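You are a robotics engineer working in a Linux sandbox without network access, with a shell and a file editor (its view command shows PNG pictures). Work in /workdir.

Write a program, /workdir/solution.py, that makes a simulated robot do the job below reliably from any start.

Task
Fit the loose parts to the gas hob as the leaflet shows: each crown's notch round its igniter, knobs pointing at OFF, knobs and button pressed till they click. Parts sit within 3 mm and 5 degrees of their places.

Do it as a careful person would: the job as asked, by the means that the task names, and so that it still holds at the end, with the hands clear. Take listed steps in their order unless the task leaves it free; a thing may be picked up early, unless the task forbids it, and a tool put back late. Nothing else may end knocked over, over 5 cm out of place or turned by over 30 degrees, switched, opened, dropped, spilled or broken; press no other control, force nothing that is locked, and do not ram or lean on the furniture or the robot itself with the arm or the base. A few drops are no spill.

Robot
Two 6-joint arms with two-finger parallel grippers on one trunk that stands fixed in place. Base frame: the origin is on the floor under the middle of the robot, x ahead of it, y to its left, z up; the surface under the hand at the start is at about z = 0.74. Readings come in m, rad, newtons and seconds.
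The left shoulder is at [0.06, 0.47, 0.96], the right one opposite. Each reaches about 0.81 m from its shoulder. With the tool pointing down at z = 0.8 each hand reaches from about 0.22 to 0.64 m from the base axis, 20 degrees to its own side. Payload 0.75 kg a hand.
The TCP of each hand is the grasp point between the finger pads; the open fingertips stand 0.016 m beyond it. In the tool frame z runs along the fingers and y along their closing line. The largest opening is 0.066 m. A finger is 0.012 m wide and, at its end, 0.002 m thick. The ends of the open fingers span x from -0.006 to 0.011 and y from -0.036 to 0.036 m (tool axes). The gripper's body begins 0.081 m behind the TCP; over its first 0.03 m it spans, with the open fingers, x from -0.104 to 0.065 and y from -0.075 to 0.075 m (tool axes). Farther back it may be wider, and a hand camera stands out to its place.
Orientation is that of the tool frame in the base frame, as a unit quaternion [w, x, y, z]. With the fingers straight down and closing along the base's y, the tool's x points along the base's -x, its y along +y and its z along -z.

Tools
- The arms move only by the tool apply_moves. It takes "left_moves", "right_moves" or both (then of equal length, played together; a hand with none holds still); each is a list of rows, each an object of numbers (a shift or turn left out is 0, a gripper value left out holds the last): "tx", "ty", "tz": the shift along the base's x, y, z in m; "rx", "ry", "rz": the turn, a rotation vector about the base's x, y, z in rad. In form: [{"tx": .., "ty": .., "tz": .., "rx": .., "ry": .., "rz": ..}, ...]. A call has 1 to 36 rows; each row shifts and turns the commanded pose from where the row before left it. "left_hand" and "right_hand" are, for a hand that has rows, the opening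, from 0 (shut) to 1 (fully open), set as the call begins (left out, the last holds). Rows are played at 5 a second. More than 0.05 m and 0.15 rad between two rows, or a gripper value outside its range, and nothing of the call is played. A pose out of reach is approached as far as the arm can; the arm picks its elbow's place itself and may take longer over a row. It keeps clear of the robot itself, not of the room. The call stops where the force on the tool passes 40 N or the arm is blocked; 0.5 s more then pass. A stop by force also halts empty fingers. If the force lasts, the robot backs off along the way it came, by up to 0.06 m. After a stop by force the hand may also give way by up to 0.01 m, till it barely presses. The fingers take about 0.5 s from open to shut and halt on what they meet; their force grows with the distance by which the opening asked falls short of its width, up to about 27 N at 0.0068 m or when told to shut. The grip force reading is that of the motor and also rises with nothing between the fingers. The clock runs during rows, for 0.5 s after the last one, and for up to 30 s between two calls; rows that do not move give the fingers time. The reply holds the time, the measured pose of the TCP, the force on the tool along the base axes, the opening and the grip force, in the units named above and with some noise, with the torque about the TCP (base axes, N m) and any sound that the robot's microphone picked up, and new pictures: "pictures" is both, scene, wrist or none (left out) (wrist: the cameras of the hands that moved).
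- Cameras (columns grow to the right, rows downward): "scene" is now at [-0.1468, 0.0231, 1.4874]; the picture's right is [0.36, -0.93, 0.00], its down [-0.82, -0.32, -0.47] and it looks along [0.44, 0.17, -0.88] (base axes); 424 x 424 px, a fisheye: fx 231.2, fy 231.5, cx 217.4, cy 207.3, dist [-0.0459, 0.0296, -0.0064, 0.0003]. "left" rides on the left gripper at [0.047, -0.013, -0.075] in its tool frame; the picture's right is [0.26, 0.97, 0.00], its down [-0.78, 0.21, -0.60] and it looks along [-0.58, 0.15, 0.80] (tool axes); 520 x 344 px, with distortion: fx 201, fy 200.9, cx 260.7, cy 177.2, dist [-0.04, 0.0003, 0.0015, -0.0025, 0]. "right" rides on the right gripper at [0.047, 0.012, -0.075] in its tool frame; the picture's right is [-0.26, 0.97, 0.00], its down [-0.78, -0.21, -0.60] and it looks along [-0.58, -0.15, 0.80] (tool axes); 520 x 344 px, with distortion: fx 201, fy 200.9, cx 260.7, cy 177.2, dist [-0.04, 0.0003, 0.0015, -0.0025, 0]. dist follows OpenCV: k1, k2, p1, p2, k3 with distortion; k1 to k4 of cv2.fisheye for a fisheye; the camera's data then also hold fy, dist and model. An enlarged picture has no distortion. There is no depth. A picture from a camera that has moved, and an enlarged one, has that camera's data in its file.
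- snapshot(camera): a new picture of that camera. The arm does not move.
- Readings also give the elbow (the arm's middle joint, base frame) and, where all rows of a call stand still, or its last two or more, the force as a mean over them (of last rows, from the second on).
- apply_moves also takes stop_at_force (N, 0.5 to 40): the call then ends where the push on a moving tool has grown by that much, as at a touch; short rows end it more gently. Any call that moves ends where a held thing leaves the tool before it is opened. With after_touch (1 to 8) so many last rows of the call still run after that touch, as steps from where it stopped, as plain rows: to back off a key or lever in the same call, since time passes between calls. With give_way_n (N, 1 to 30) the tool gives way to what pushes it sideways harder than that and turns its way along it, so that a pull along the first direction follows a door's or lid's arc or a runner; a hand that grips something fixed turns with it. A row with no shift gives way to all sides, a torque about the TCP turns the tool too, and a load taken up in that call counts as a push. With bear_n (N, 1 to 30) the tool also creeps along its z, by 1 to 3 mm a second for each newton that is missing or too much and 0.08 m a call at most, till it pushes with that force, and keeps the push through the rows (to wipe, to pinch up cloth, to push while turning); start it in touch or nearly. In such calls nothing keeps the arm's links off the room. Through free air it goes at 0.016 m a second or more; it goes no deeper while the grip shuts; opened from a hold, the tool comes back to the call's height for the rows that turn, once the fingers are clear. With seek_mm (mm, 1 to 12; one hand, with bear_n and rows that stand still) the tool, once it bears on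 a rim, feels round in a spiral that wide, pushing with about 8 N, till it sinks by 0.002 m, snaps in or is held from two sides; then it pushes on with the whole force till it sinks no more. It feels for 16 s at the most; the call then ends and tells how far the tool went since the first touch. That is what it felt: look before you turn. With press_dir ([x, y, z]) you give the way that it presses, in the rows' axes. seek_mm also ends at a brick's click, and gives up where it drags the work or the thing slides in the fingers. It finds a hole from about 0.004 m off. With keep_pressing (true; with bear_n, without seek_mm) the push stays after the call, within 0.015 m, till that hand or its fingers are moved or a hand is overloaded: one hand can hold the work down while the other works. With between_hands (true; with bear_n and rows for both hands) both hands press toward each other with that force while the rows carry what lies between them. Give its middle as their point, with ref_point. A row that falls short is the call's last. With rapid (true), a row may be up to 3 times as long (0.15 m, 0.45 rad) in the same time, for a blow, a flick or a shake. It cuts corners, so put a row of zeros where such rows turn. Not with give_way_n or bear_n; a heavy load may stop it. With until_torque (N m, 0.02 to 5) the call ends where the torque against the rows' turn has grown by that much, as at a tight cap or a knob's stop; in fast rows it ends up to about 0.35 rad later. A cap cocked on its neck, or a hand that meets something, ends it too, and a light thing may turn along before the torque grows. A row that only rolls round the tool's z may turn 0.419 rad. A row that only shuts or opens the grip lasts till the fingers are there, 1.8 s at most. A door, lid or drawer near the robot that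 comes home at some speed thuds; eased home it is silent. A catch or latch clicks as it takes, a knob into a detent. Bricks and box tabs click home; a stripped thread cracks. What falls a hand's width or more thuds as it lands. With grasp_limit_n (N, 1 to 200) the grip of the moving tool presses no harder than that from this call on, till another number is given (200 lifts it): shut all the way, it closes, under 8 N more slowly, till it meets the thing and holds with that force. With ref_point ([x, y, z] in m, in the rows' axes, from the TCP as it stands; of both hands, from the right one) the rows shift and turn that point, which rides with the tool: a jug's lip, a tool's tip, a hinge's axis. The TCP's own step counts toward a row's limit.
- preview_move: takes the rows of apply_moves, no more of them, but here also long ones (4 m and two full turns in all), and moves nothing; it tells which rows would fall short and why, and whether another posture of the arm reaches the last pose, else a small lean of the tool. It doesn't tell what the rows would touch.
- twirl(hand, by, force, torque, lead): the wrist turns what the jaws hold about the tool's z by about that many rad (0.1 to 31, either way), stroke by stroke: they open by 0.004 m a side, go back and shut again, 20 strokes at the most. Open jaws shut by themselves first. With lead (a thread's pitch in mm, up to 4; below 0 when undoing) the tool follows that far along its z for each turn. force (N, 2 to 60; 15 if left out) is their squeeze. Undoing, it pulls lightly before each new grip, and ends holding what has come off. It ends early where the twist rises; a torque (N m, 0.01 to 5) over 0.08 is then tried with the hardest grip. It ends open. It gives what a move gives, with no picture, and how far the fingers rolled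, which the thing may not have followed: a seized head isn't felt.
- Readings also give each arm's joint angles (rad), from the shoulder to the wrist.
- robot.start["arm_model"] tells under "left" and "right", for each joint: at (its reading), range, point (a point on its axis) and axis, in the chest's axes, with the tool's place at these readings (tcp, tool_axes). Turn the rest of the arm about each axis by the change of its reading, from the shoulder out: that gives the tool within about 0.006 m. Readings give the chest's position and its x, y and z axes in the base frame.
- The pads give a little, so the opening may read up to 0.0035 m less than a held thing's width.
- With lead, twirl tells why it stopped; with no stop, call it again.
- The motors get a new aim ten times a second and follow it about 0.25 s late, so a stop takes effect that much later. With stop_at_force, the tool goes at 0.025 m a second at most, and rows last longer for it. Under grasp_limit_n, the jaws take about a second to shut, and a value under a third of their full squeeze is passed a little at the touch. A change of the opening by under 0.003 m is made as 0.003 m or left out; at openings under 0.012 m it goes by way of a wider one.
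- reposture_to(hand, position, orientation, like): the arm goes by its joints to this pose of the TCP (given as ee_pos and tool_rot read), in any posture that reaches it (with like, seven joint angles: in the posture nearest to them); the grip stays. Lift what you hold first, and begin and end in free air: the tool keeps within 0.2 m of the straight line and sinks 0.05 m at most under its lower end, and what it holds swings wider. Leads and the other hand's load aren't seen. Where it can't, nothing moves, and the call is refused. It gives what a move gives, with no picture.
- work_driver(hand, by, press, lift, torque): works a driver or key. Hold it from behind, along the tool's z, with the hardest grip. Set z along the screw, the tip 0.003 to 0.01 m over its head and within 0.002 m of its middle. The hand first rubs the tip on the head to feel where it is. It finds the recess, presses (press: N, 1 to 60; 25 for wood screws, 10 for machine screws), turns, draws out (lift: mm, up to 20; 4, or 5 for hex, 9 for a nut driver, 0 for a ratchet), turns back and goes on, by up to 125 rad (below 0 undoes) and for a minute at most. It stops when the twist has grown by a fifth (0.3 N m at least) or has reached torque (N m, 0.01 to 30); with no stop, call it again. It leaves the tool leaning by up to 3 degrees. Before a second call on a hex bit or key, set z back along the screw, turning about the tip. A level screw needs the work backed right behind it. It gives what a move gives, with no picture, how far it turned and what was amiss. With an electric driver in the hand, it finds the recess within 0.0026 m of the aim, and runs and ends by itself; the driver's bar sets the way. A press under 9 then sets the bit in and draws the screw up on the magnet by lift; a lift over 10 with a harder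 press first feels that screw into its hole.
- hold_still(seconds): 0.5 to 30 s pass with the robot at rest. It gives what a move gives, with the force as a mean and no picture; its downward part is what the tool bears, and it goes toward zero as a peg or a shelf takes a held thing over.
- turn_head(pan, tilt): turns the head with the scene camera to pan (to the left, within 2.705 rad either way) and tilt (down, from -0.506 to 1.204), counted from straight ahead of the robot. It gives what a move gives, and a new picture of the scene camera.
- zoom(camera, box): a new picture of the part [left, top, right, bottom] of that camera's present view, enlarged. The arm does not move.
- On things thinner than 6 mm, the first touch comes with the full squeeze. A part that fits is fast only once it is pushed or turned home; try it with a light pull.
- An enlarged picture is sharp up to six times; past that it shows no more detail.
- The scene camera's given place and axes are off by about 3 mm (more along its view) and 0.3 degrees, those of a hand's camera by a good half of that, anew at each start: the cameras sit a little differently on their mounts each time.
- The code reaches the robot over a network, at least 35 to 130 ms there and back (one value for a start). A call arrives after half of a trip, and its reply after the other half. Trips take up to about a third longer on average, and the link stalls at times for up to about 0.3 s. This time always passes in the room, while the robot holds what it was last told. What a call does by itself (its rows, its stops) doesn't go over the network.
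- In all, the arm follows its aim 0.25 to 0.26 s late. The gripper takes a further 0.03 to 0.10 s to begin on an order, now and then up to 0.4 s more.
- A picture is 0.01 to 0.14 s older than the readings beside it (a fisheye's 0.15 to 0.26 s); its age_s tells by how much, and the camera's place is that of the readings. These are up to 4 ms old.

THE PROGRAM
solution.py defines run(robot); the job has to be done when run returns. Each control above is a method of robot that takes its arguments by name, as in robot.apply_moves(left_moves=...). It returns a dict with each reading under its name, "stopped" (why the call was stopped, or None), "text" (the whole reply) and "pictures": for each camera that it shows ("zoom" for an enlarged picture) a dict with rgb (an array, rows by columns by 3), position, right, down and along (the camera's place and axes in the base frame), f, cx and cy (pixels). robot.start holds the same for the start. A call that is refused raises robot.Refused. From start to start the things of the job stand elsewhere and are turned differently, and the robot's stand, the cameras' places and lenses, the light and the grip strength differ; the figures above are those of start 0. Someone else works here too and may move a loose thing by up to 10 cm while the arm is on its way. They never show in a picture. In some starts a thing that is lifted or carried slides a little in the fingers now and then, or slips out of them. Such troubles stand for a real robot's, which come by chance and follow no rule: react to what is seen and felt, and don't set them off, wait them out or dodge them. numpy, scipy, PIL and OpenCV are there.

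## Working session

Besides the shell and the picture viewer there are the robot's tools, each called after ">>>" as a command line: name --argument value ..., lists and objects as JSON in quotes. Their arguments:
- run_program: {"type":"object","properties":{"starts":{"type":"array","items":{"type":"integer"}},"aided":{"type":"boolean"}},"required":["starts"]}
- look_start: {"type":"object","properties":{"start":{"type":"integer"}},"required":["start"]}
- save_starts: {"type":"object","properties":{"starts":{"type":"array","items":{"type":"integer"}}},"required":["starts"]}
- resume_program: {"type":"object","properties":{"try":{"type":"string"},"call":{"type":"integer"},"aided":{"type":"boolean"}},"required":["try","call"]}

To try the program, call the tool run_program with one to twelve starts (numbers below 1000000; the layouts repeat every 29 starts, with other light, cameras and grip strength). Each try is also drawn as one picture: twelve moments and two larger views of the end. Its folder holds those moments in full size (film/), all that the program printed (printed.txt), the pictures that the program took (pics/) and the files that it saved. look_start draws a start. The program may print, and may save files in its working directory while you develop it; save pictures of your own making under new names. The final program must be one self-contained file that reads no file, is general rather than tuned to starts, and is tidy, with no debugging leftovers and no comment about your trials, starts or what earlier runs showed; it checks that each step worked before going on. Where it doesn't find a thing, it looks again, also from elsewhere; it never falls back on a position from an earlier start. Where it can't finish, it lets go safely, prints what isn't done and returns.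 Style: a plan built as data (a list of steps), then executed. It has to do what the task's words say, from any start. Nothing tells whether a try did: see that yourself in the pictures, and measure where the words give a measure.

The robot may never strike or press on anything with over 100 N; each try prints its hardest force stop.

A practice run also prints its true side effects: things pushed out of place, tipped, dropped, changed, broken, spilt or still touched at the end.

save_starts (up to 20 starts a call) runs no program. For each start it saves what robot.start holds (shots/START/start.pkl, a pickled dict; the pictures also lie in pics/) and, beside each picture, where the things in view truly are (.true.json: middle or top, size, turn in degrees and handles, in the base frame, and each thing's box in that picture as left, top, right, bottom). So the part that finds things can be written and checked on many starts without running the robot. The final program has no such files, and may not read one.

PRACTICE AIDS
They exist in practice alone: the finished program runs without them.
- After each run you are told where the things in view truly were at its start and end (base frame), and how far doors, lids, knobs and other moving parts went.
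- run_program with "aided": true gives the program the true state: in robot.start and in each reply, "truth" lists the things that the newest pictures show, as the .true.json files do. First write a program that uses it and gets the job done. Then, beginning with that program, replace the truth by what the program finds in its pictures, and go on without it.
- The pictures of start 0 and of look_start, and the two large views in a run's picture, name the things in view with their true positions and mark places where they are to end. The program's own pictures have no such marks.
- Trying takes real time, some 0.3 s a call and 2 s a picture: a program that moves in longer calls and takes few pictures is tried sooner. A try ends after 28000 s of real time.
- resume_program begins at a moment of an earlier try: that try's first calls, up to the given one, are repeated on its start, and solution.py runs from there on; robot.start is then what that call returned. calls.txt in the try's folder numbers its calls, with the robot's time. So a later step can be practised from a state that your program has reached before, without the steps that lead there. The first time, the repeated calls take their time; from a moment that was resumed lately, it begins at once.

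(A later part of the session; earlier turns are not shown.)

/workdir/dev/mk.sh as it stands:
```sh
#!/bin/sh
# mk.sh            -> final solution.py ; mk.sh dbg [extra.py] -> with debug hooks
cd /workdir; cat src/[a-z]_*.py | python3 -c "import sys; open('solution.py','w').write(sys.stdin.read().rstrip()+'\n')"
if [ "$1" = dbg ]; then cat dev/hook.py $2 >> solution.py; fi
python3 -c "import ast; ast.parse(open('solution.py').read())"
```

```bash
cd /workdir; sed -n 948,1010p runs/056_start8/log.txt | sed -E 's/ +/ /g' | cut -c1-210; echo ......; sed -n 160,206p runs/056_start8/log.txt | sed -E 's/ +/ /g' | cut -c1-210
```

```text
 427 ACT drag cost inf
 427 ACT drag cost 6.1
 427 FAR knob 0.742 5.653853931467223 1.0796403469318867 1.4998777258809168
 427 LEG right knob from [7.3 -536.8 -45.5 0.0 0.0 -49.1] to [246.9 -881.7 -45.5 -0.0 -0.0 -150.0] relay cost 5.0 tilt 40 q [ 0.26 0.81 1.53 0.82 0.96 -2.13]
 428 cross right [ 0.508 -0.262 0.814] miss [-0.1 0.6 -7.9 -0.6 1.8 0.7]
 429 fit 429 knob m0.83 n129 [0.5 3.0 -0.9 -0.2 -0.1 -0.2] mark 1.00
 429 MEASURE knob True True at [7.7 -533.9 752.0] yaw -49.4 tilt 0.0
 435 settle True [-0.1 1.5 0.1 -0.2 -0.0 0.1] F [1. 1. 2.] n 6
 436 fit 436 knob m0.82 n127 [0.3 0.5 -0.4 0.1 -0.1 0.2] mark 1.00
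 436 MEASURE knob True True at [8.0 -533.4 752.0] yaw -49.2 tilt 0.0
 437 settle True [-1.0 -0.9 1.0 0.1 0.0 0.2] F [-3. -2. 4.] n 1
 438 steer [0.3 0.4 -0.3] dz -6.0 F [-9. -2. 3.]
 439 steer [-1.2 -0.6 0.7] dz -22.7 F [-8. -2. 6.]
 440 steer [-0.2 -0.2 -0.6] dz -0.7 F [-8. -2. 6.]
 441 grip 0.0 -> 34.5 [2.1 0.4 0.1 0.2 -0.4 -0.4]
 442 line [0.5 0.1 -1.0 0.1 -0.1 0.2] F [10. 3. -8.] n 1
 443 cross right [ 0.739 -0.573 0.797] miss [-2.9 1.6 -6.3 -1.0 1.4 -0.1]
 444 fit 444 knob m0.86 n108 [-1.1 -0.1 -0.8 -0.1 0.0 1.0] mark 0.98
 444 HELD knob slid [1.4 -0.1 -0.0 -0.5 -0.0 -0.8] at [242.4 -880.5 782.3] yaw -149.2 tilt 1.7
 450 settle True [-0.5 -0.6 0.6 -0.0 -0.1 0.1] F [21. -4. -8.] n 6
 451 steer [0.7 -1.2 4.1] dz -3.5 F [-3. 1. 4.]
 452 steer [0.3 -1.2 0.5] dz -3.5 F [-11. 2. 4.]
 453 steer [0.7 0.8 0.9] dz -3.5 F [-5. 1. 4.]
 454 steer [1.9 -1.1 1.2] dz -3.5 F [-3. -0. 4.]
 455 steer [0.6 -1.1 1.4] dz -3.5 F [-2. 0. 3.]
 456 steer [-1.5 -0.4 -3.1] dz -3.5 F [-16. 4. 5.]
 457 line [0.9 -1.2 -0.1 -0.2 -0.4 -0.2] F [ 7. -2. 0.] n 1
 458 TEXT heard: thud, thud
 458 grip 48.0 -> 48.3 [-0.7 0.1 -0.3 -0.0 0.1 -0.0]
 459 line [0.6 -0.0 -1.0 -0.0 0.0 -0.0] F [18. -4. -8.] n 1
 461 cross right [ 0.704 -0.57 0.823] miss [-0.9 1.7 2.6 0.4 3.9 1.0]
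 462 fit 462 knob m0.04 n6 [0.1 -1.1 0.0 0.0 -0.0 -0.0] mark 0.15
 462 fit 462 knob m0.06 n10 [1.2 8.7 1.7 -10.4 -0.6 0.1] mark 0.23
 462 fit 462 knob m0.10 n14 [3.5 0.4 0.8 11.1 57.0 -0.4] mark 0.13
 462 MEASURE knob False True at [246.9 -881.7 752.0] yaw -150.1 tilt 0.0
 463 cross right [ 0.705 -0.576 0.824] miss [-1.4 1.0 -15.2 1.4 2.5 0.1]
 464 fit 464 knob m0.05 n7 [-2.3 -7.3 0.1 0.0 -0.0 -0.1] mark 0.08
 464 fit 464 knob m0.05 n7 [-1.6 -5.4 1.4 5.4 -1.1 -0.0] mark 0.07
 464 fit 464 knob m0.03 n4 [-1.4 -2.2 -0.2 15.1 -6.1 -0.1] mark 0.08
 464 MEASURE knob False True at [246.9 -881.7 752.0] yaw -150.1 tilt 0.0
 464 LEG right knob from [246.9 -881.7 -45.5 -0.0 -0.0 -150.0] to [246.9 -881.7 -45.5 -0.0 -0.0 -150.0] relay cost 5.0 tilt 37 q [-0.14 1.04 1.01 -0.04 0.42 -0.04]
 465 cross right [ 0.703 -0.567 0.815] miss [-2.2 3.6 -20.2 0.3 1.5 0.6]
 466 fit 466 knob m0.05 n7 [-2.3 -4.1 -0.0 0.0 -0.0 -0.0] mark 0.05
 466 fit 466 knob m0.05 n8 [-1.5 -2.7 -0.1 3.5 -3.2 -0.0] mark 0.05
 466 fit 466 knob m0.05 n7 [-0.2 -3.1 2.1 6.1 4.3 -0.0] mark 0.06
 466 MEASURE knob False True at [246.9 -881.7 752.0] yaw -150.1 tilt 0.0
 466 TROUBLE the knob isn't where it was
 466 FAR failed
 466 STEP right knob
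 466 ACT find
 467 cross right [ 0.682 -0.576 0.893] miss [-0.2 0.8 1.8 0.1 3.8 0.8]
 468 ADOPT 0 sightings -> []
 468 ADOPT 0 sightings -> []
 470 cross right [ 0.641 -0.613 0.864] miss [1.6 -0.1 -9.0 0.9 2.5 -0.2]
 471 ADOPT 0 sightings -> []
 471 ADOPT 0 sightings -> []
 473 cross right [ 0.682 -0.576 0.893] miss [-5.2 0.9 -22.6 0.0 1.9 0.1]
 474 fit 474 toppled knob OnSide m0.50 n98 [1.7 0.8 0.3 0.2 -0.1 -177.7] mark 0.00 spot
 475 cross right [ 0.693 -0.516 0.839] miss [-2.2 2.7 -13.9 0.0 1.2 0.1]
 476 fit 476 toppled knob OnSide m0.12 n23 [-3.0 3.0 -0.0 -0.0 0.0 101.6] mark 0.00
 476 fit 476 toppled knob OnSide m0.12 n23 [-1.9 8.8 1.3 -10.4 12.4 90.3] mark 0.00
 476 fit 476 toppled knob OnSide m0.26 n44 [0.0 0.1 -0.0 -54.7 51.2 -77.9] mark 0.00
 476 MEASURE toppled knob False False OnSide at [236.7 -826.8 758.3] yaw -27.7 tilt 0.1
......
 35 ACT drag cost 29.5
 35 ACT drag cost 30.6
 35 FAR medium crown 0.752 4.938690808151753 1.055814351240941 1.5240072613304685
 35 LEG right medium crown from [-130.6 -375.3 -45.5 0.0 0.0 -66.9] to [194.0 -474.9 -45.5 -0.0 -0.0 -150.0] relay cost 5.0 tilt 40 q [ 0.7 0.72 1.68 0.96 0.8 -2.07]
 36 cross right [ 0.377 -0.099 0.823] miss [-2.5 0.4 -3.5 -1.7 1.9 1.1]
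 37 fit 37 medium crown m0.84 n264 [-0.3 1.8 0.7 -0.2 -0.2 0.4] mark 0.83
 37 MEASURE medium crown True True at [-130.9 -373.8 751.5] yaw -66.6 tilt 0.0
 40 settle True [0.5 -0.2 -1.1 -0.2 0.3 -0.2] F [ 6. 7. -7.] n 3
 41 fit 41 medium crown m0.85 n262 [0.1 1.1 -0.1 -0.2 -0.2 -0.0] mark 0.78
 41 MEASURE medium crown True True at [-130.8 -372.7 751.5] yaw -66.6 tilt 0.0
 43 settle True [-1.7 0.0 -1.9 -0.1 0.1 -0.0] F [-2. -3. 2.] n 2
 44 steer [-1.1 0.4 1.4] dz -3.1 F [-1. -2. 3.]
 45 steer [-1.0 -1.2 -0.8] dz 0.0 F [ 2. 0. -4.]
 46 steer [1.2 0.5 0.6] dz 0.0 F [ 4. 3. -4.]
 47 steer [1.8 0.7 0.1] dz 0.0 F [ 5. 4. -6.]
 48 steer [-0.2 0.7 0.7] dz 0.0 F [ 4. 4. -4.]
 49 steer [-3.5 -1.4 -1.3] dz -14.5 F [-6. -5. 5.]
 50 steer [1.4 0.8 -1.0] dz 1.3 F [ 1. 0. -4.]
 51 steer [0.6 -0.6 -1.3] dz 1.0 F [ 2. 1. -8.]
 52 grip 0.0 -> 55.2 [-0.1 1.1 1.9 0.4 -0.1 -0.0]
 53 line [1.3 1.2 0.1 0.2 -0.5 0.1] F [ 8. 6. -8.] n 1
 54 cross right [ 0.687 -0.167 0.808] miss [-2.2 -0.9 -8.8 -1.2 0.9 0.1]
 55 fit 55 medium crown m0.84 n230 [-1.2 -0.7 -0.3 -0.2 -0.1 -0.1] mark 0.76
 55 HELD medium crown slid [1.3 0.0 -0.7 0.2 0.0 -0.1] at [190.4 -476.1 780.7] yaw -150.1 tilt 1.6
 58 settle True [0.4 1.4 -0.2 0.4 -0.3 0.0] F [17. 9. -9.] n 3
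 59 steer [-1.0 -2.2 0.2] dz -3.5 F [-7. -4. 1.]
 60 steer [0.5 0.4 2.9] dz -3.5 F [-10. -6. 3.]
 61 steer [3.0 1.0 4.7] dz -3.5 F [2. 1. 3.]
 62 line [0.1 -0.5 -0.2 -0.3 0.0 0.0] F [ 6. 2. -1.] n 1
 63 grip 66.0 -> 66.0 [0.2 -0.8 0.1 -0.2 -0.1 -0.1]
 64 line [0.6 2.2 3.7 0.5 -0.2 0.4] F [17. 8. -7.] n 1
 66 cross right [ 0.651 -0.186 0.84 ] miss [-1.3 2.8 4.5 -2.1 3.4 1.0]
 67 fit 67 medium crown m0.84 n277 [7.5 3.9 0.3 -0.4 -0.2 0.2] mark 0.85
 67 MEASURE medium crown True True at [200.1 -472.8 751.5] yaw -149.9 tilt 0.0
 67 LEG right medium crown from [200.1 -472.8 -45.5 -0.0 -0.0 -149.9] to [194.0 -474.9 -45.5 -0.0 -0.0 -150.0] relay cost 5.0 tilt 40 q [ 0.47 1.06 0.96 -0.05 0.4 -0.03]
 68 cross right [ 0.659 -0.182 0.823] miss [-2.8 -0.9 -16.7 -0.6 2.1 -0.1]
 69 fit 69 medium crown m0.00 n1 [-1.1 -2.4 -0.2 -0.0 -0.0 -0.1] mark 0.07
 69 fit 69 medium crown m0.03 n9 [-5.0 -3.1 -4.5 7.1 -3.5 -0.6] mark 0.07
 69 fit 69 medium crown m0.04 n14 [-1.0 -4.0 0.6 42.1 -27.1 0.6] mark 0.17
 69 MEASURE medium crown False True at [200.1 -472.8 751.5] yaw -149.9 tilt 0.0
 69 TROUBLE the medium crown isn't where it was
 69 FAR failed
 69 STEP rear left crown
 69 ACT find
 71 cross right [ 0.644 -0.197 0.893] miss [-3.8 -4.6 -20.4 -0.7 1.9 0.1]
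 72 fit 72 medium crown m0.70 n234 [1.2 1.6 -0.9 -0.1 -0.1 -127.0] mark 0.78 spot
 72 fit 72 medium crown m0.75 n244 [-0.2 -0.3 0.6 -0.2 0.1 0.0] mark 0.32 spot
```

```bash
cd /workdir; cat src/a_head.py src/i_room.py
```

```text
"""Fits the loose parts of a gas hob in the order of its leaflet.

Every part and the hob itself are known as edge models. The head camera finds
them roughly; the hand cameras fit the models closely, which also tells how
far each hand truly lies from its readings. The job is a list of steps (see
PLAN); each step is done, checked in a picture and repeated if need be.
"""
import itertools
import re
from dataclasses import dataclass, field
from functools import cached_property

import cv2
import numpy as np
from scipy import ndimage
from scipy.spatial.transform import Rotation

MM = 0.001
DEG = np.pi / 180
UP = np.array([0.0, 0.0, 1.0])


class Trouble(Exception):
    """Something didn't go as planned; the step is taken up again from what can be seen."""


SETBACKS = (Trouble, ValueError)      # a useless picture may also make a fit break down


# ------------------------------------------------------------------ poses

def turn(vector):
    return Rotation.from_rotvec(vector).as_matrix()


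def turn_of(matrix):
    return Rotation.from_matrix(matrix).as_rotvec()


def about_y(angle):
    return turn([0, angle, 0])


def about_z(angle):
    return turn([0, 0, angle])


def mm(*values):
    return np.array(values, float) * MM


def pose(position=(0, 0, 0), rotation=np.eye(3)):
    matrix = np.eye(4)
    matrix[:3, :3] = rotation
    matrix[:3, 3] = position
    return matrix


def inverse(a):
    return pose(-a[:3, :3].T @ a[:3, 3], a[:3, :3].T)


def carry(a, points):
    """The points, given in the frame a, in the frame that a is given in."""
    return np.asarray(points) @ a[:3, :3].T + a[:3, 3]


def shifted(a, shift):
    return pose(a[:3, 3] + shift, a[:3, :3])


def turned(a, angle):
    """The pose a, turned about its own z."""
    return a @ pose(rotation=about_z(angle))


def nudged(a, twist):
    """The pose a, shifted and turned about its own origin in the outer axes."""
    return pose(a[:3, 3] + twist[:3], turn(twist[3:]) @ a[:3, :3])


def gap(a, b):
    """The twist with which nudged() takes a to b."""
    return np.r_[b[:3, 3] - a[:3, 3], turn_of(b[:3, :3] @ a[:3, :3].T)]


def wrap(angle, period=2 * np.pi):
    return (angle + period / 2) % period - period / 2


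def heading(a):
    return np.arctan2(a[1, 0] - a[0, 1], a[0, 0] + a[1, 1])


def upright(a, height):
    return pose([*a[:2, 3], height], about_z(heading(a)))


def lean(a):
    return np.arccos(np.clip(a[2, 2], -1, 1))


def norm(vector):
    return np.linalg.norm(vector, axis=-1)


def unit(vector):
    return vector / (norm(vector)[..., None] + 1e-12)


def both_axes(rotation):
    """Takes twists from the axes of a frame to those that its rotation is given in."""
    return np.kron(np.eye(2), rotation)


def lever(arm):
    """Takes a twist about one point to the same motion about a point that far from it."""
    matrix = np.eye(6)
    matrix[:3, 3:] = np.cross(np.eye(3), arm).T
    return matrix


def spread(shift, tilt, yaw=None, rise=None):
    """A covariance of twists from the sizes of its parts."""
    sizes = [shift, shift, shift if rise is None else rise,
             tilt, tilt, tilt if yaw is None else yaw]
    return np.diag(np.square(sizes))


# --------------------------------------------------------------- the room

STAND_FRONT, STAND_TOP = 0.185, 0.83      # the plate that the arms stand on
TABLE_FRONT = 0.212
LEAFLET_HALF, LEAFLET_RUN, LEAFLET_HEIGHT = mm(210, 150, 265)
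MAP_CORNER, MAP_CELLS, CELL = np.array([-0.1, -1.0]), (600, 1200), 2 * MM
# Grades of clearance: sideways and upward.
SIDE_ROOM, HEAD_ROOM = mm(2, 5, 10, 20), mm(1, 3, 7, 14)
STRAY_HEIGHT = 28 * MM                    # the widest clearance also passes over small parts that have been moved


def square(centre, half):
    return centre + half * np.array([[0, 0, 0], [1, 1, 0], [1, -1, 0], [-1, 1, 0], [-1, -1, 0]])


def find_leaflet(picture, hob):
    """The middle of the foot of the card that leans behind the hob, and how well the picture matches it."""
    corners = np.array([[x, side * LEAFLET_HALF, z] for x, side, z in
                        [(0, 1, 0), (LEAFLET_RUN, 1, LEAFLET_HEIGHT), (LEAFLET_RUN, -1, LEAFLET_HEIGHT), (0, -1, 0)]])
    shape = Shape()
    for start, end in zip(corners, np.roll(corners, -1, axis=0)):
        shape.line(start, end, unit((start + end) / 2 - corners.mean(axis=0)), step=8 * MM)
    behind = hob @ pose([HOB_HALF[0] + 0.07, 0, -HOB_HEIGHT])
    doubt = np.diag(np.square(np.r_[mm(30, 80, 1), 0.2 * DEG, 0.2 * DEG, 5 * DEG]))
    fit = fit_shape([picture], shape, *picture.expect(behind, doubt), keep=16)
    return upright(picture.camera @ fit.place, TABLE), fit.matched


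@dataclass
class Room:
    hob: np.ndarray
    leaflet: np.ndarray
    parts: list = field(default_factory=list)

    def floor(self, point):
        """The height of the table or of the hob's plate under a point."""
        local = carry(inverse(self.hob), point)
        half = HOB_HALF - OVERHANG * (local[..., 2:] < -HOB_HEIGHT / 2)
        return TABLE + HOB_HEIGHT * np.all(np.abs(local[..., :2]) < half, axis=-1)

    def plate_near(self, point):
        """The block of the plate round a point, in the hob's frame."""
        corners = carry(inverse(self.hob), point) * [1, 1, 0] + box((-60, 60), (-60, 60), (-3, 0))
        return np.c_[np.clip(corners[:, :2], -HOB_HALF, HOB_HALF), corners[:, 2]]

    def perches(self, point, reach):
        """The planes in which a part within reach of a point may perch on something or lean against the plate."""
        for level in np.unique(self.floor(square(point, reach))):
            yield from (pose([*point[:2], level + rise]) for rise in mm(4, 18))
            yield from (pose([*point[:2], level + 15 * MM], about_z(yaw) @ about_y(slope))
                        for yaw in np.arange(6) * 60 * DEG for slope in (20 * DEG, 40 * DEG))
        near = carry(inverse(self.hob), point)[:2]
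        for axis, side, slope in itertools.product((0, 1), (1, -1), np.array([20, 35, 50, 65, 80]) * DEG):
            edge = np.clip(near, -HOB_HALF, HOB_HALF)
            edge[axis] = side * HOB_HALF[axis]
            if norm(edge - near) < reach:
                yield self.hob @ pose([*edge, 0], turn(side * slope * np.cross(UP, np.eye(3)[axis])))

    def outward(self, point):
        """The direction in which the plate's nearest edge faces, and how far inside that edge the point lies."""
        local = carry(inverse(self.hob), point)[:2]
        axis = np.argmin(HOB_HALF - np.abs(local))
        return self.hob[:3, axis] * np.sign(local[axis]), HOB_HALF[axis] - abs(local[axis])

    def is_off_seats(self, place):
        return norm(carry(inverse(self.hob), place[:3, 3])[:2] - np.array(hob_posts())[:, :2]).min() > 12 * MM

    def stands(self, place):
        """Whether a part at this place stands flat on the table or on the bare plate."""
        level = lean(place) < 4 * DEG and abs(place[2, 3] - self.floor(place[:3, 3])) < 4.5 * MM
        return level and self.is_off_seats(place)

    def way_out(self, part):
        """The shift that takes a part on the table out from under the plate's rim."""
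        outward, depth = self.outward(part.top)
        under = part.top[2] < self.hob[2, 3] - 3 * MM and lean(part.place) < 15 * DEG
        return outward * max(depth + part.kind.radius + 2 * MM, 0) * under

    def admits(self, part):
        """Whether a part can lie where it seems to: borne by something, and not where another part is."""
        def doubles(other):
            shift = part.place[:3, 3] - other.place[:3, 3]
            apart = norm(shift[:2]) / (part.kind.radius + other.kind.radius)
            if self.stands(part.place) and self.stands(other.place):
                return apart < 0.7 and abs(shift[2]) < HOB_HEIGHT / 2
            return type(other.kind.proper) is type(part.kind.proper) and apart < 0.3

        corners = np.vstack(part.kind.blocks)
        borne = Terrain(self, without=part).depths(part.place, corners, 0).max() > -7 * MM
        lowest = carry(part.place, corners)[:, 2].min()
        sunk = lowest < self.floor(part.place[:3, 3]) - 8 * MM and lean(part.place) < 8 * DEG
        bare_burner = part.kind is not part.kind.proper and not self.is_off_seats(part.place)
        taken = any(doubles(other) for other in self.parts if other is not part)
        return part.place[0, 3] > TABLE_FRONT and borne and not (sunk or bare_burner or taken)


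class Terrain:
    """The heights of everything that a hand has to keep clear of."""

    def __init__(self, room, without=None):
        heights = np.full(MAP_CELLS, TABLE, np.float32)
        corners = np.c_[HOB_HALF * [[1, 1], [-1, 1], [-1, -1], [1, -1]], np.zeros(4)]
        cv2.fillConvexPoly(heights, np.int32(self.cells(carry(room.hob, corners))[:, ::-1]), room.hob[2, 3])
        posts = [(room.hob, post) for post in hob_posts()]
        posts += [(p.place, post) for p in room.parts if p is not without for post in p.kind.posts]
        tops = [(carry(place, [x, y, height]) + radius * np.sin(lean(place)) * UP, radius)
                for place, (x, y, radius, height) in posts]
        for top, radius in sorted(tops, key=lambda item: item[0][2]):
            cv2.circle(heights, tuple(int(c) for c in self.cells(top)[::-1]), round(radius / CELL), top[2], -1)
        x, y = (MAP_CORNER[k] + CELL * np.arange(MAP_CELLS[k]) for k in (0, 1))
        plane = carry(inverse(room.leaflet), np.stack(np.broadcast_arrays(x[:, None], y, TABLE), axis=-1))
        ramp = np.clip((plane[..., 0] + 6 * MM) / LEAFLET_RUN, 0, 1.05) * LEAFLET_HEIGHT
        heights = np.maximum(heights, np.float32(TABLE + ramp * (np.abs(plane[..., 1]) < LEAFLET_HALF + 6 * MM)))
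        heights[x < STAND_FRONT] = STAND_TOP
        sizes = 2 * np.rint(SIDE_ROOM / CELL).astype(int) + 1
        self.heights = np.array([cv2.dilate(heights, cv2.getStructuringElement(cv2.MORPH_ELLIPSE, (n, n))) + up
                                 for n, up in zip(sizes, HEAD_ROOM)])
        self.heights[-1] = np.maximum(self.heights[-1], TABLE + STRAY_HEIGHT)

    @staticmethod
    def cells(points):
        return np.clip(np.rint((points[..., :2] - MAP_CORNER) / CELL).astype(int), 0, np.array(MAP_CELLS) - 1)

    def depths(self, places, points, grades):
        """How deep points, carried by each of the places, lie in the clearance of these grades."""
        points = points @ np.swapaxes(places[..., :3, :3], -1, -2) + places[..., None, :3, 3]
        cells = self.cells(points)
        return self.heights[grades, cells[..., 0], cells[..., 1]] - points[..., 2]


# --------------------------------------------------------- choosing grasps

RELAY_COST, AWKWARD_COST, HIGHEST_COST = 1.5, 14, 30
DRAG = 50 * MM
SAG_MARGIN = np.array([0, 0.1, 0, 0, 0, 0])   # the arm's weight takes the shoulder right up to its limit
SIGHT = unit(np.array([-0.3, 0.0, 1.0]))      # a line of sight past the fingers, in the tool's axes


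@dataclass
class Leg:
    """One pick and place: the arm, its grasp in the part's frame, and where the part goes."""
    arm: Arm
    part: Part
    grasp: np.ndarray
    goal: np.ndarray
    final: bool
    cost: float
    result: Part = None       # of a toppled part: how it comes to rest


def posture_costs(arm, tools):
    """How awkward these tool poses are for an arm; infinite where it can't take them."""
    joints, reach = arm.joints_for(tools.reshape(-1, 4, 4))
    limits = arm.kinematics.limits
    spare = (np.minimum(joints - limits[:, 0], limits[:, 1] - joints) + SAG_MARGIN).min(axis=1)
    spare = np.minimum(spare, np.minimum(joints[:, 4] - 0.15, 2.1 - np.abs(joints[:, 3])))
    cost = 4 * np.exp(-np.maximum(reach, 0) / 0.02) + np.exp(-np.maximum(spare, 0) / 0.2)
    cost += 0.1 * joints[:, 3] ** 2 + 0.02 * joints[:, 5] ** 2
    return np.where((reach > 0.004) & (spare > 0.12), cost, np.inf).reshape(tools.shape[:-2])


def hand_costs(arm, tools, terrain, opening):
    """The cost of working at these tool poses: the posture, the slant and the want of room."""
    raised = tools.copy()
    raised[..., 2, 3] += 0.035
    cost = np.maximum(posture_costs(arm, tools), posture_costs(arm, raised) - 0.5) + 2 * (1 - tools[..., 2, 2] ** 2)
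    within = np.isfinite(cost)
    points, grades = hand_points(opening)
    tight = terrain.depths(tools[within], points, grades).max(axis=-1)
    crowded = np.clip(terrain.depths(tools[within], points, grades + 1) / 0.01, 0, 1).sum(axis=-1)
    cost[within] += np.where(tight > 0, 6 + tight / MM, 0) + 0.06 * crowded
    return cost


def grasp_costs(arm, kind, place, terrain, opening):
    """The cost of each of a kind's grasps on a part at this place."""
    tools, off_centre = place @ kind.grasps, norm((kind.grasps @ np.r_[PAD, 1])[..., :2])
    stretched = arm.joints_for(tools.reshape(-1, 4, 4))[0][:, 1].reshape(off_centre.shape) > kind.stretch
    return hand_costs(arm, tools, terrain, opening) + (off_centre / 0.05) ** 6 + AWKWARD_COST * stretched


def by_turn(costs):
    """What is known by grasp at one place, for each turn of the part there."""
    turns = np.arange(len(costs))
    return costs[(turns[:, None] + turns) % len(turns)]


def whirl_costs(arm, kind, start, end):
    """The cost of the forearm's rolling far over between two places of a part, by the part's turn and the grasp."""
    first, last = (arm.joints_for((place @ kind.grasps).reshape(-1, 4, 4))[0][:, 3].reshape(kind.grasps.shape[:2])
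                   for place in (start, end))
    return np.maximum(np.abs(by_turn(last) - first) - 1.2, 0)


def free_spots(room, kind, terrain, near):
    """Free places on the table or on the plate, those first that lie nearest to all of the points."""
    x, y = np.meshgrid(np.arange(kind.radius - 0.2, 0.14, 0.02), np.arange(-0.58, 0.59, 0.02))
    spots = carry(room.hob, np.c_[x.ravel(), y.ravel(), np.zeros(x.size)])
    spots[:, 2] = room.floor(spots)
    footprint = np.vstack([drum(radius, 0, 0) for radius in np.linspace(0, kind.radius / MM + 4, 5)])
    places = np.array([pose(spot) for spot in spots])
    free = terrain.depths(places, footprint, 2).max(axis=-1) < HEAD_ROOM[2] + 2 * MM
    free &= np.all(room.floor(spots[:, None] + 1.3 * footprint) == spots[:, 2:], axis=1)
    return places[free][np.argsort(norm(spots[free][:, None] - near).max(axis=1))]


def choose_leg(arms, room, part, seat, misses=(), direct=True):
    """The first leg of the cheapest way to the seat, straight there or by way of a free spot.

    Misses are the arms and tool poses with which the part wasn't got.
    """
    kind, terrain = part.kind, Terrain(room, without=part)
    turns, any_turn = kind.turns(), kind.period < 2 * np.pi
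    picks, seats, legs = {}, {}, []
    for arm in arms:
        picks[arm] = grasp_costs(arm, kind, part.place, terrain, kind.approach)
        for tool in [tool for other, tool in misses if other is arm and norm(gap(tool, part.place)[:3]) < 0.08]:
            picks[arm] += np.exp(2 * (np.sum((part.place @ kind.grasps * tool)[..., :3, :3], axis=(2, 3)) - 3))
        cost = 2 * grasp_costs(arm, kind, seat, terrain, kind.release)
        seats[arm] = np.broadcast_to(cost.min(axis=0), cost.shape) if any_turn else cost
        total = picks[arm] + seats[arm] + (0 if direct else np.inf)
        k, tilt = np.unravel_index(np.argmin(total), total.shape)
        goal = turned(seat, turns[np.argmin(cost[:, tilt])] - turns[k] if any_turn else 0.0)
        legs.append(Leg(arm, part, kind.grasps[k, tilt], goal, True, total[k, tilt]))
    if min(leg.cost for leg in legs) > RELAY_COST + 0.5:
        strain = min(picks[arm].min() for arm in arms)      # an awkward grasp should carry only a short way
        shared = free_spots(room, kind, terrain, [arm.kinematics.shoulder for arm in arms])[:40]
        between = free_spots(room, kind, terrain, [part.place[:3, 3], seat[:3, 3]])[:40:4]
        for place in [*shared, *between, *free_spots(room, kind, terrain, [part.place[:3, 3]])[:90:9]]:
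            detour = RELAY_COST + 0.5 * strain * norm(gap(part.place, place)[:3])
            there = {arm: by_turn(grasp_costs(arm, kind, place, terrain, kind.approach)) for arm in arms}
            onward = np.min([(there[arm] + seats[arm]).min(axis=(1, 2)) for arm in arms], axis=0)
            for arm in arms:
                total = there[arm] + picks[arm] + onward[:, None, None] + detour
                total += whirl_costs(arm, kind, part.place, place)
                i, k, tilt = np.unravel_index(np.argmin(total), total.shape)
                legs.append(Leg(arm, part, kind.grasps[k, tilt], turned(place, turns[i]), False, total[i, k, tilt]))
    return min(legs, key=lambda leg: leg.cost)


def choose_tipping(arms, room, part):
    """The leg that tips a toppled part into its next stance, or first lays it where this is easier."""
    kind, terrain, legs = part.kind, Terrain(room, without=part), []
    spots = free_spots(room, kind, terrain, [part.place[:3, 3]])[::3]
    places = np.array([turned(place, yaw) for place in spots for yaw in np.arange(12) * 30 * DEG])
    away = norm(places[:, None, :3, 3] - part.place[:3, 3])

    def costs_at(goals, grasps):
        return {arm: np.stack([hand_costs(arm, goals @ grasp, terrain, kind.release) for grasp in grasps], axis=1)
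                for arm in arms}

    tips, lays = costs_at(places @ kind.tipped, kind.grasps[0]), costs_at(places, kind.grasps[0])
    if kind.next_stance is not kind.proper:
        again = costs_at(places, kind.next_stance.grasps[0, :1])
        tips = {arm: tips[arm] + again[arm] for arm in arms}
    onward = np.min([(lays[arm] + tips[arm].min(axis=0)).min(axis=1, keepdims=True) for arm in arms], axis=0)
    for arm in arms:
        picks = grasp_costs(arm, kind, part.place, terrain, kind.approach)
        for stance, goals, costs in ((kind.next_stance, places @ kind.tipped, tips[arm]),
                                     (kind, places, lays[arm] + RELAY_COST + onward)):
            total = costs + picks.min(axis=0) + away
            i, tilt = np.unravel_index(np.argmin(total), total.shape)
            k = np.argmin(picks[:, tilt])
            result = Part(stance, places[i], turn_known=not stance.period)
            goal = turned(goals[i], -kind.turns()[k])
            legs.append(Leg(arm, part, kind.grasps[k, tilt], goal, False, total[i, tilt], result))
    return min(legs, key=lambda leg: leg.cost)


def choose_drag(arms, room, part):
    """The leg that drags a part by its near side, nearer or into the open."""
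    terrain, legs = Terrain(room, without=part), []
    tilts = np.array([24, 32, 40, 44, 47, 50]) * DEG
    for arm, swing in itertools.product(arms, np.arange(-5, 6) * 15 * DEG):
        way = about_z(swing) @ arm.inward(part.place)
        yaw = np.arctan2(-way[1], -way[0])
        blocked = terrain.depths(shifted(part.place, DRAG * way), np.vstack(part.kind.blocks), 0).max() > 5 * MM
        for tilt, (hold, strain) in itertools.product(tilts, part.kind.drag_holds(part.place, way)):
            start, end = (pose(hold + length * way, tool_rotation(yaw, slant)) @ pose(-PAD)
                          for length, slant in ((0, tilt), (DRAG, tilt - 10 * DEG)))
            cost = hand_costs(arm, np.array([start, end]), terrain, part.kind.approach).max()
            grasp = inverse(part.place) @ start
            legs.append(Leg(arm, part, grasp, end @ inverse(grasp), False, cost + strain + abs(swing) + 8 * blocked))
    return min(legs, key=lambda leg: leg.cost)


def choose_grasp(arms, room, part, places, opening):
    """The arm and the grasp that do best at all of these places of a part."""
    terrain = Terrain(room, without=part)
    costs = np.array([sum(grasp_costs(arm, part.kind, place, terrain, opening) for place in places) for arm in arms])
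    which, k, tilt = np.unravel_index(np.argmin(costs), costs.shape)
    return Leg(arms[which], part, part.kind.grasps[k, tilt], places[-1], True, costs.min())


def viewpoints(arm, terrain, point, distance, facing):
    """Costs and tool poses from which the camera sees a point from this far, each from a new side.

    The best one lies in the direction facing from it.
    """
    rotations = np.array([tool_rotation(yaw, tilt) for yaw in np.arange(24) * 15 * DEG for tilt in TILTS])
    sights = rotations @ SIGHT
    eyes = point - distance * sights
    tools = np.array([pose(eye - rotation @ arm.mount[:3, 3], rotation) for eye, rotation in zip(eyes, rotations)])
    cost = posture_costs(arm, tools) + 0.1 * np.abs(arm.joints_for(tools)[0][:, 5])
    cost += 1.5 * np.arccos(np.clip(-sights @ facing, -1, 1))
    cost[terrain.depths(tools, hand_points(WIDEST)[0], 3).max(axis=-1) > -0.01] = np.inf
    views = []
    while len(views) < 3 and np.isfinite(cost.min()):
        best = np.argmin(cost)
        views.append((cost[best], tools[best]))
        cost[norm(rotations[:, :, 0] - rotations[best, :, 0]) < 0.9] = np.inf
    return views
```

```bash
cd /workdir; cat src/j_plan.py src/k_move.py src/l_find.py
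```

```text
# --------------------------------------------------------------- the plan

@dataclass(frozen=True, eq=False)
class Step:
    name: str
    kind: Kind
    seat: np.ndarray          # in the hob's frame
    depth: float              # how far above its seat the part begins to go in
    entry: float              # from how far above it the part goes straight down
    play: float               # how far aside it may seem to lie
    after: str = None         # the step whose part this one covers

    def offset(self, room, part):
        """A part's shift from the seat, its tilt and its turn."""
        place = inverse(room.hob @ self.seat) @ part.place
        return place[:3, 3], lean(place), wrap(heading(place), self.kind.period) if self.kind.period else 0.0

    def is_near(self, room, part):
        return part.kind is self.kind and norm(self.offset(room, part)[0]) < 15 * MM

    def covers(self, room):
        """The parts that have been put over this step's own."""
        return [part for part in room.parts
                if part.step and part.step.after == self.name and part.step.is_near(room, part)]


# Of each sort, the seat farthest from the loose parts comes first, so that nothing is carried over a fitted part.
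# The igniters stand toward the front of their burners; the OFF marks lie behind the spindles.
CROWN_STEPS = [Step(f"{b.name} crown", CROWNS[b.size], pose(b.centre + mm(0, 0, 2.6), about_z(np.pi)), *mm(5, 21, 2.6))
               for b in BURNERS]
CAP_STEPS = [Step(f"{b.name} cap", CAPS[b.size], pose(b.centre + mm(0, 0, 18)), *mm(6, 15, 2.6), f"{b.name} crown")
             for b in BURNERS]
LATER_STEPS = [
    *(Step(f"{b.name} pan support", SUPPORT, pose(b.centre + mm(0, 0, 2.5), about_z(np.pi / 4)), *mm(3.3, 25, 3.5),
           f"{b.name} cap") for b in reversed(BURNERS)),
    *(Step(f"{name} knob", KNOB, pose(centre + mm(0, 0, 3.3)), *mm(10.5, 20, 3.5))
      for name, centre in SPINDLES.items()),
    Step("spark button", BUTTON, pose(SPARK_STEM + mm(0, 0, 3.7)), *mm(7.5, 17, 3.5)),
]
STEPS = CROWN_STEPS + CAP_STEPS + LATER_STEPS
KINDS = list(dict.fromkeys(step.kind for step in STEPS))

# A step that comes again is checked, and put right if need be. A jolt may turn a bare
# crown, so each is checked before and after its cap goes on; in the end all steps are.
PLAN = [
    *CROWN_STEPS,
    *(step for crown, cap in zip(CROWN_STEPS, CAP_STEPS) for step in (crown, cap, crown)),
    *LATER_STEPS,
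    *STEPS,
]


# ---------------------------------------------------------- getting about

LEAST_REACH = 15 * MM     # an arm that is stretched farther on its way reads forces that aren't there
HIGHEST_LIFT = 0.1        # what stands higher than this over a way has to be gone round


@dataclass
class Hold:
    arm: Arm
    part: Part
    grip: np.ndarray          # the part's place in the tool's frame


class Mover:
    """Moves one arm at a time over the table, while the other one waits high up."""

    def __init__(self, robot):
        self.link = Link(robot)
        self.arms = [Arm(self.link, name) for name in ("left", "right")]
        self.out = list(self.arms)
        self.room = None
        self.held = None

    def route(self, arm, goal, opening, margin):
        """A short way to a pose that spares the arm's reach, as low over everything as is safe."""
        points, part = hand_points(opening)[0], None
        if self.held:
            part = self.held.part
            points = np.vstack([points, carry(self.held.grip, np.vstack(part.kind.blocks))])
        terrain, routes = self.room and Terrain(self.room, without=part), []
        for bow in mm(0, 40, 100, 180, 280):
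            tools = arm.arc(goal, bow)
            lift = terrain.depths(tools, points, 3).max(axis=-1) + margin if terrain else np.zeros(len(tools))
            needed = ndimage.maximum_filter1d(tools[:, 2, 3] + np.minimum(lift, HIGHEST_LIFT), 3)
            ridge = np.minimum(np.maximum.accumulate(needed), np.maximum.accumulate(needed[::-1])[::-1])
            tools[:, 2, 3] = np.maximum(tools[:, 2, 3], ridge)
            joints, reach = arm.joints_for(tools)
            tools[:, :3, 3] += arm.inward(tools) * np.maximum(LEAST_REACH - reach, 0)[:, None]
            cost = norm(np.diff(tools[:, :3, 3], axis=0)).sum() + 0.04 * np.exp(-reach / LEAST_REACH).sum()
            whirl = np.maximum(np.abs(np.diff(joints, axis=0)) - 0.4, 0).sum()
            routes.append((cost + 0.1 * whirl + 20 * np.maximum(lift - HIGHEST_LIFT, 0).sum(), [*tools, goal]))
        return min(routes, key=lambda route: route[0])[1]

    def cross(self, arm, goal, opening=None):
        """Moves to a pose; after a stop, by a higher way."""
        for margin in mm(6, 25, 45):
            route = self.route(arm, goal, max(arm.opening, opening or 0), margin)
            stopped = arm.follow(route, opening=opening)["stopped"]
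            arm.untangle()
            miss = gap(arm.tool, goal)
            if not stopped and norm(miss[:3]) < 40 * MM and norm(miss[3:]) < 20 * DEG:
                return
        raise Trouble(f"the {arm.name} arm didn't get through")

    def park(self, but=None):
        for arm in [arm for arm in self.out if arm is not but]:
            self.cross(arm, arm.home)
            self.out.remove(arm)

    def travel(self, arm, goal, opening=None):
        self.park(but=arm)
        self.out = [arm]
        self.cross(arm, goal, opening)

    def views(self, point, distance, count, facing=UP):
        """Brings a hand's camera to one good place after another for seeing a point, and yields its arm."""
        terrain = Terrain(self.room)
        views = [(cost + 0.3 * (arm not in self.out), arm, tool)
                 for arm in self.arms for cost, tool in viewpoints(arm, terrain, point, distance, facing)]
        for _, arm, tool in sorted(views, key=lambda view: view[0])[:count]:
            self.travel(arm, tool, WIDEST)
            yield arm


# --------------------------------------------------------- finding things

# Doubts about the hob's place: as a rule, and at worst.
EXACT = np.zeros((6, 6))
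JOLTED = spread(2 * MM, 0.2 * DEG, 0.6 * DEG)
# Doubts about a part that stands flat, that is seen from afar, that may lean a little, or a lot.
FLAT = spread(4 * MM, 0.7 * DEG, 10 * DEG, 0.8 * MM)
AFAR = spread(4 * MM, 0.7 * DEG, 3 * DEG, 3 * MM)
LOOSE = spread(4 * MM, 8 * DEG, 5 * DEG)
LEANING = spread(4 * MM, 20 * DEG, 5 * DEG)
HEAD_DIRECTIONS = [(0.35, 0.85), (0.6, 0.75), (0.0, 0.75), (0.35, 1.05)]
# Patches that cover the table and the hob, in the hob's frame.
TABLE_PATCHES = list(itertools.product((-0.12, 0.04, 0.19), (-0.33, -0.48, -0.63, 0.38, 0.58)))
HOB_PATCHES = list(itertools.product((-0.1, 0.1), (-0.12, 0.12)))
PATCH = 0.14


class Finder(Mover):
    """Keeps track of the room with the cameras."""

    def __init__(self, robot):
        super().__init__(robot)
        self.head = None          # a picture of the head's present view
        self.head_error = None    # the correction of its camera's place
        self.lost_at = None       # where a part was last, till it has been looked for

    def find_hob(self):
        for least, (pan, tilt) in itertools.product((0.55, 0.0), HEAD_DIRECTIONS):
            self.head = Picture(self.link.call("turn_head", pan=pan, tilt=tilt)["pictures"]["scene"])
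            found = search(self.head, HOB_SHAPE, 2 * MM, pose([0.45, 0.2, TABLE + HOB_HEIGHT]), 0.35,
                           np.arange(-20, 21, 4) * DEG, 4 * MM)
            for _, place in found[:2]:
                close = self.link.picture("scene", self.head.frame(carry(place, HOB_SHAPE.rows[:, :3]), 5))
                fit = fit_shape([close], HOB_SHAPE, *close.expect(place, spread(6 * MM, DEG)))
                if fit.matched > 0.4:
                    hob = upright(close.camera @ fit.place, TABLE + HOB_HEIGHT)
                    self.head_error = hob @ inverse(close.camera @ fit.place)
                    self.head.camera = self.head_error @ self.head.camera
                    leaflet, matched = find_leaflet(self.head, hob)
                    if matched >= least:
                        self.room = Room(hob, leaflet)
                        return
                    break
        raise Trouble("the hob is not to be seen")

    def locate_hand(self, arm, pictures, keep=3):
        """Corrects an arm's readings by the hob, as these pictures show it; tells whether they do."""
        for picture, part in itertools.product(pictures, self.room.parts):
            picture.cover(part.kind.blocks, inverse(picture.camera) @ part.place)
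        fit = fit_shape(pictures, HOB_SHAPE, *arm.expect(pictures[0], self.room.hob, JOLTED), keep=keep)
        fit = refine(pictures, HOB_SHAPE, fit.place, *arm.expect(pictures[0], self.room.hob, EXACT), (2, 1.5))
        if fit.matched < 0.45 or fit.count < 12:
            return False
        arm.learn(pictures, self.room.hob, EXACT, fit)
        return True

    def calibrate(self, arm):
        """Learns the errors of an arm's readings from three views of the hob, the first of them from high up."""
        toward = self.room.hob[:2, 3] - arm.kinematics.shoulder[:2]
        yaw, radius = np.arctan2(toward[1], toward[0]), np.clip(norm(toward) - 0.15, 0.25, 0.52)
        good = 0
        for height, swing, tilt, farther in ((1.02, 0, 0, 0), (0.93, 0.6, 0, 0), (0.93, -0.3, 0.4, 0.08),
                                             (1.0, 0.3, 0.3, 0.04), (0.97, -0.5, 0, 0), (0.95, 0, 0.2, 0.04)):
            below = arm.kinematics.shoulder + about_z(yaw)[:, 0] * (radius + farther)
            self.travel(arm, pose([*below[:2], height if good else 1.02], tool_rotation(yaw + swing, tilt)))
            if arm.mount_matched < 0.8:
                arm.fit_mount(self.link.picture(arm.name))
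            good += self.locate_hand(arm, [arm.look()], keep=8)
            if good == 3:
                return
        if not good:
            raise Trouble(f"the {arm.name} camera doesn't find the hob")

    # One part

    def place_by_hob(self, arm, part, close, fit):
        """Takes a part's place from its fit in a close picture and, near the hob, from the hob round it."""
        part.place = close.camera @ fit.place
        if np.all(np.abs(carry(inverse(self.room.hob), part.place[:3, 3])[:2]) < HOB_HALF + 0.04):
            self.locate_hand(arm, [arm.look(), close])
            part.place = close.camera @ fit.place

    def close_look(self, arm, part):
        """An enlarged picture of a part, in which what stands higher is masked."""
        close = arm.look(part.surroundings)
        for other in self.room.parts:
            if other.top[2] > part.top[2] + 5 * MM:
                close.cover(other.kind.blocks, inverse(close.camera) @ other.place)
        if self.room.way_out(part).any():
            close.cover([self.room.plate_near(part.top)], inverse(close.camera) @ self.room.hob)
        return close

    def measure_capped(self, arm, crown, cap):
        close = self.close_look(arm, cap)
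        over, _ = cap.kind.fit(close, *arm.expect(close, cap.place, LOOSE), 8)
        seat = inverse(close.camera) @ self.room.hob @ crown.step.seat
        fit = fit_under_cap(close, crown.kind, seat, cap.kind, over.place)
        if over.matched < TRACKED or fit.matched < TRACKED:
            return False
        self.place_by_hob(arm, crown, close, fit)
        return True

    def measure(self, arm, part, keep=3):
        """Fits a part in a close picture; tells whether it lies about where it was."""
        for cap in part.step.covers(self.room) if part.step in CROWN_STEPS else []:
            return self.measure_capped(arm, part, cap)
        kind, close = part.kind, self.close_look(arm, part)
        if self.room.stands(part.place):
            place = upright(part.place, self.room.floor(part.place[:3, 3]))
            expected, covariance = arm.expect(close, place, FLAT)
            fit, marked = kind.fit(close, expected, covariance, keep, part.turn_known)
            if kind.is_there(close, fit):
                place = turned(place, heading(inverse(expected) @ fit.place))
                part.place = upright(arm.learn([close], place, FLAT, fit), place[2, 3])
                part.turn_known |= marked
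                return True
        places = [part.place]
        if part.step and part.step.is_near(self.room, part):
            seat = self.room.hob @ part.step.seat
            places.append(turned(seat, heading(inverse(seat) @ part.place)))
        fits = [kind.fit(close, *arm.expect(close, place, LOOSE), 2 * keep + 2, part.turn_known) for place in places]
        if all(fit.matched < CERTAIN for fit, _ in fits):
            fit, marked = kind.fit(close, *arm.expect(close, part.place, LEANING), 16, part.turn_known)
            fits += [(fit, marked)] if fit.matched > CERTAIN else []
        fit, marked = max(fits, key=lambda found: found[0].count)
        if not kind.is_there(close, fit):
            return False
        self.place_by_hob(arm, part, close, fit)
        part.turn_known |= marked
        return True

    def sights(self, part, slant=0.0):
        """Measures a part from one side after another, and yields whenever it has been seen."""
        facing = about_y(-slant) @ unit(part.place[:3, 2] + self.room.way_out(part) / (40 * MM))
        for arm in self.views(part.top, 0.135 + part.kind.radius, 3, facing):
            if self.measure(arm, part):
                yield part

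    def examine(self, part):
        """Looks at a part till its turn shows; tells whether it is there at all."""
        seen = False
        for _ in self.sights(part):
            seen = True
            if part.turn_known:
                break
        return seen

    def lose(self, part):
        """Forgets a part that isn't where it was, so that it will be looked for."""
        self.room.parts.remove(part)
        self.lost_at = part.place[:3, 3]
        raise Trouble(f"the {part.kind.name} isn't where it was")

    def give_up(self, part):
        """Passes over a part that no hand can get at, so that another one will be looked for."""
        part.given_up, part.step = True, None
        self.lost_at = part.place[:3, 3]
        raise Trouble(f"no hand can get at the {part.kind.name}")

    # Missing parts

    def missing(self):
        known = [part.kind.proper for part in self.room.parts if not part.given_up]
        return [kind for kind in KINDS if known.count(kind) < sum(step.kind is kind for step in STEPS)]

    def patch(self, x, y):
        centre = carry(self.room.hob, [x, y, 0])
        return np.r_[centre[:2], self.room.floor(centre)]

    def scan(self, picture, centre):
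        """What looks like missing parts that lie flat in a patch."""
        sightings = []
        for kind, floor in itertools.product(self.missing(), np.unique(self.room.floor(square(centre, PATCH)))):
            for stance in [kind] if self.lost_at is None else [kind, *kind.toppled]:
                sightings += [(matched, part)
                              for matched, part in spot(picture, stance, [pose([*centre[:2], floor])], PATCH, AFAR)
                              if self.room.floor(part.place[:3, 3]) == floor]
        return sightings

    def scan_askew(self, picture, centre):
        """What looks like missing parts that perch on something in a patch, or lean against something."""
        for part in self.room.parts:
            if self.room.is_off_seats(part.place):
                picture.cover(part.kind.blocks, inverse(picture.camera) @ part.place)
        floors = [floor for floor in self.room.perches(centre, PATCH)
                  if floor[:3, 2] @ unit(picture.camera[:3, 3] - floor[:3, 3]) > 0.65]
        stances = [stance for kind in self.missing() for stance in [kind, *kind.toppled] if stance.may_lean]
        return [sighting for stance in stances for sighting in spot(picture, stance, floors, PATCH, LOOSE, 4)]

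    def scan_by_head(self, patches):
        self.park()
        sightings = []
        for centre in itertools.starmap(self.patch, patches):
            box = self.head.frame(square(centre, PATCH), 0)
            if box:
                close = self.link.picture("scene", box)
                close.camera = self.head_error @ close.camera
                sightings += self.scan(close, centre)
        return sightings

    def searches(self):
        """Sightings of missing parts, view by view: where one was lost, from the head, and all over the table."""
        if self.lost_at is not None:
            centre = np.r_[self.lost_at[:2], self.room.floor(self.lost_at)]
            slanted = unit(UP + self.room.outward(centre)[0])
            for facing in [UP, *(about_z(yaw * DEG) @ slanted for yaw in (0, 60, -60, 180))]:
                for arm in self.views(centre, 0.25, 1, facing):
                    picture = arm.look()
                    yield self.scan(picture, centre)
                    yield self.scan_askew(picture, centre)
            yield self.scan_by_head(TABLE_PATCHES + HOB_PATCHES)
        for slant, (x, y) in itertools.product((0.0, 0.4), TABLE_PATCHES + HOB_PATCHES):
            centre = self.patch(x, y)
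            for arm in self.views(centre, 0.25, 1, about_y(-slant) @ UP):
                picture = arm.look(square(centre, 0.9 * PATCH))
                yield self.scan(picture, centre)
                yield self.scan_askew(picture, centre) if slant else []

    def adopt(self, sightings, trusted=False):
        """Adds the best sightings to the room, as far as parts are missing and a close look bears them out."""
        for _, part in sorted(sightings, key=lambda sighting: -sighting[0]):
            if part.kind.proper in self.missing() and self.room.admits(part):
                self.room.parts.append(part)
                if not trusted and not (self.examine(part) and self.room.admits(part)):
                    self.room.parts.remove(part)

    def find(self, count):
        """Searches till this many parts are known, or nowhere is left to look."""
        for sightings in self.searches() if len(self.room.parts) < count else []:
            self.adopt(sightings)
            if len(self.room.parts) >= count:
                break
        self.lost_at = None

    def survey(self):
        self.park()
        self.find_hob()
        self.adopt(self.scan_by_head(TABLE_PATCHES), trusted=True)
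        for arm in self.arms[::-1]:
            self.calibrate(arm)
        self.find(len(STEPS))
```

```bash
cd /workdir; sh dev/mk.sh; wc -l solution.py; awk 'length>120' solution.py | wc -l; grep -nE "LOG|pickle|open\(|truth|import " solution.py; tail -15 solution.py; ls *.txt *.pkl 2>/dev/null; cp solution.py dev/final_v2.py.txt; md5sum solution.py; python3 -m pyflakes solution.py 2>&1 | head
```

```text
2358 solution.py
0
8:import itertools
9:import re
10:from dataclasses import dataclass, field
11:from functools import cached_property
13:import cv2
14:import numpy as np
15:from scipy import ndimage
16:from scipy.spatial.transform import Rotation
            except SETBACKS as trouble:
                print(f"While withdrawing: {trouble}")


def run(robot):
    job = Job(robot)
    try:
        job.survey()
        job.work(PLAN)
    except SETBACKS as trouble:
        print(f"Stopped: {trouble}")
    job.withdraw()
    for step in STEPS:
        if step not in job.done:
            print(f"Not done: {step.name} ({job.troubles[step]})")
cbc65353c28a06add4cabf1290f62282  solution.py
python3.13: No module named pyflakes
```

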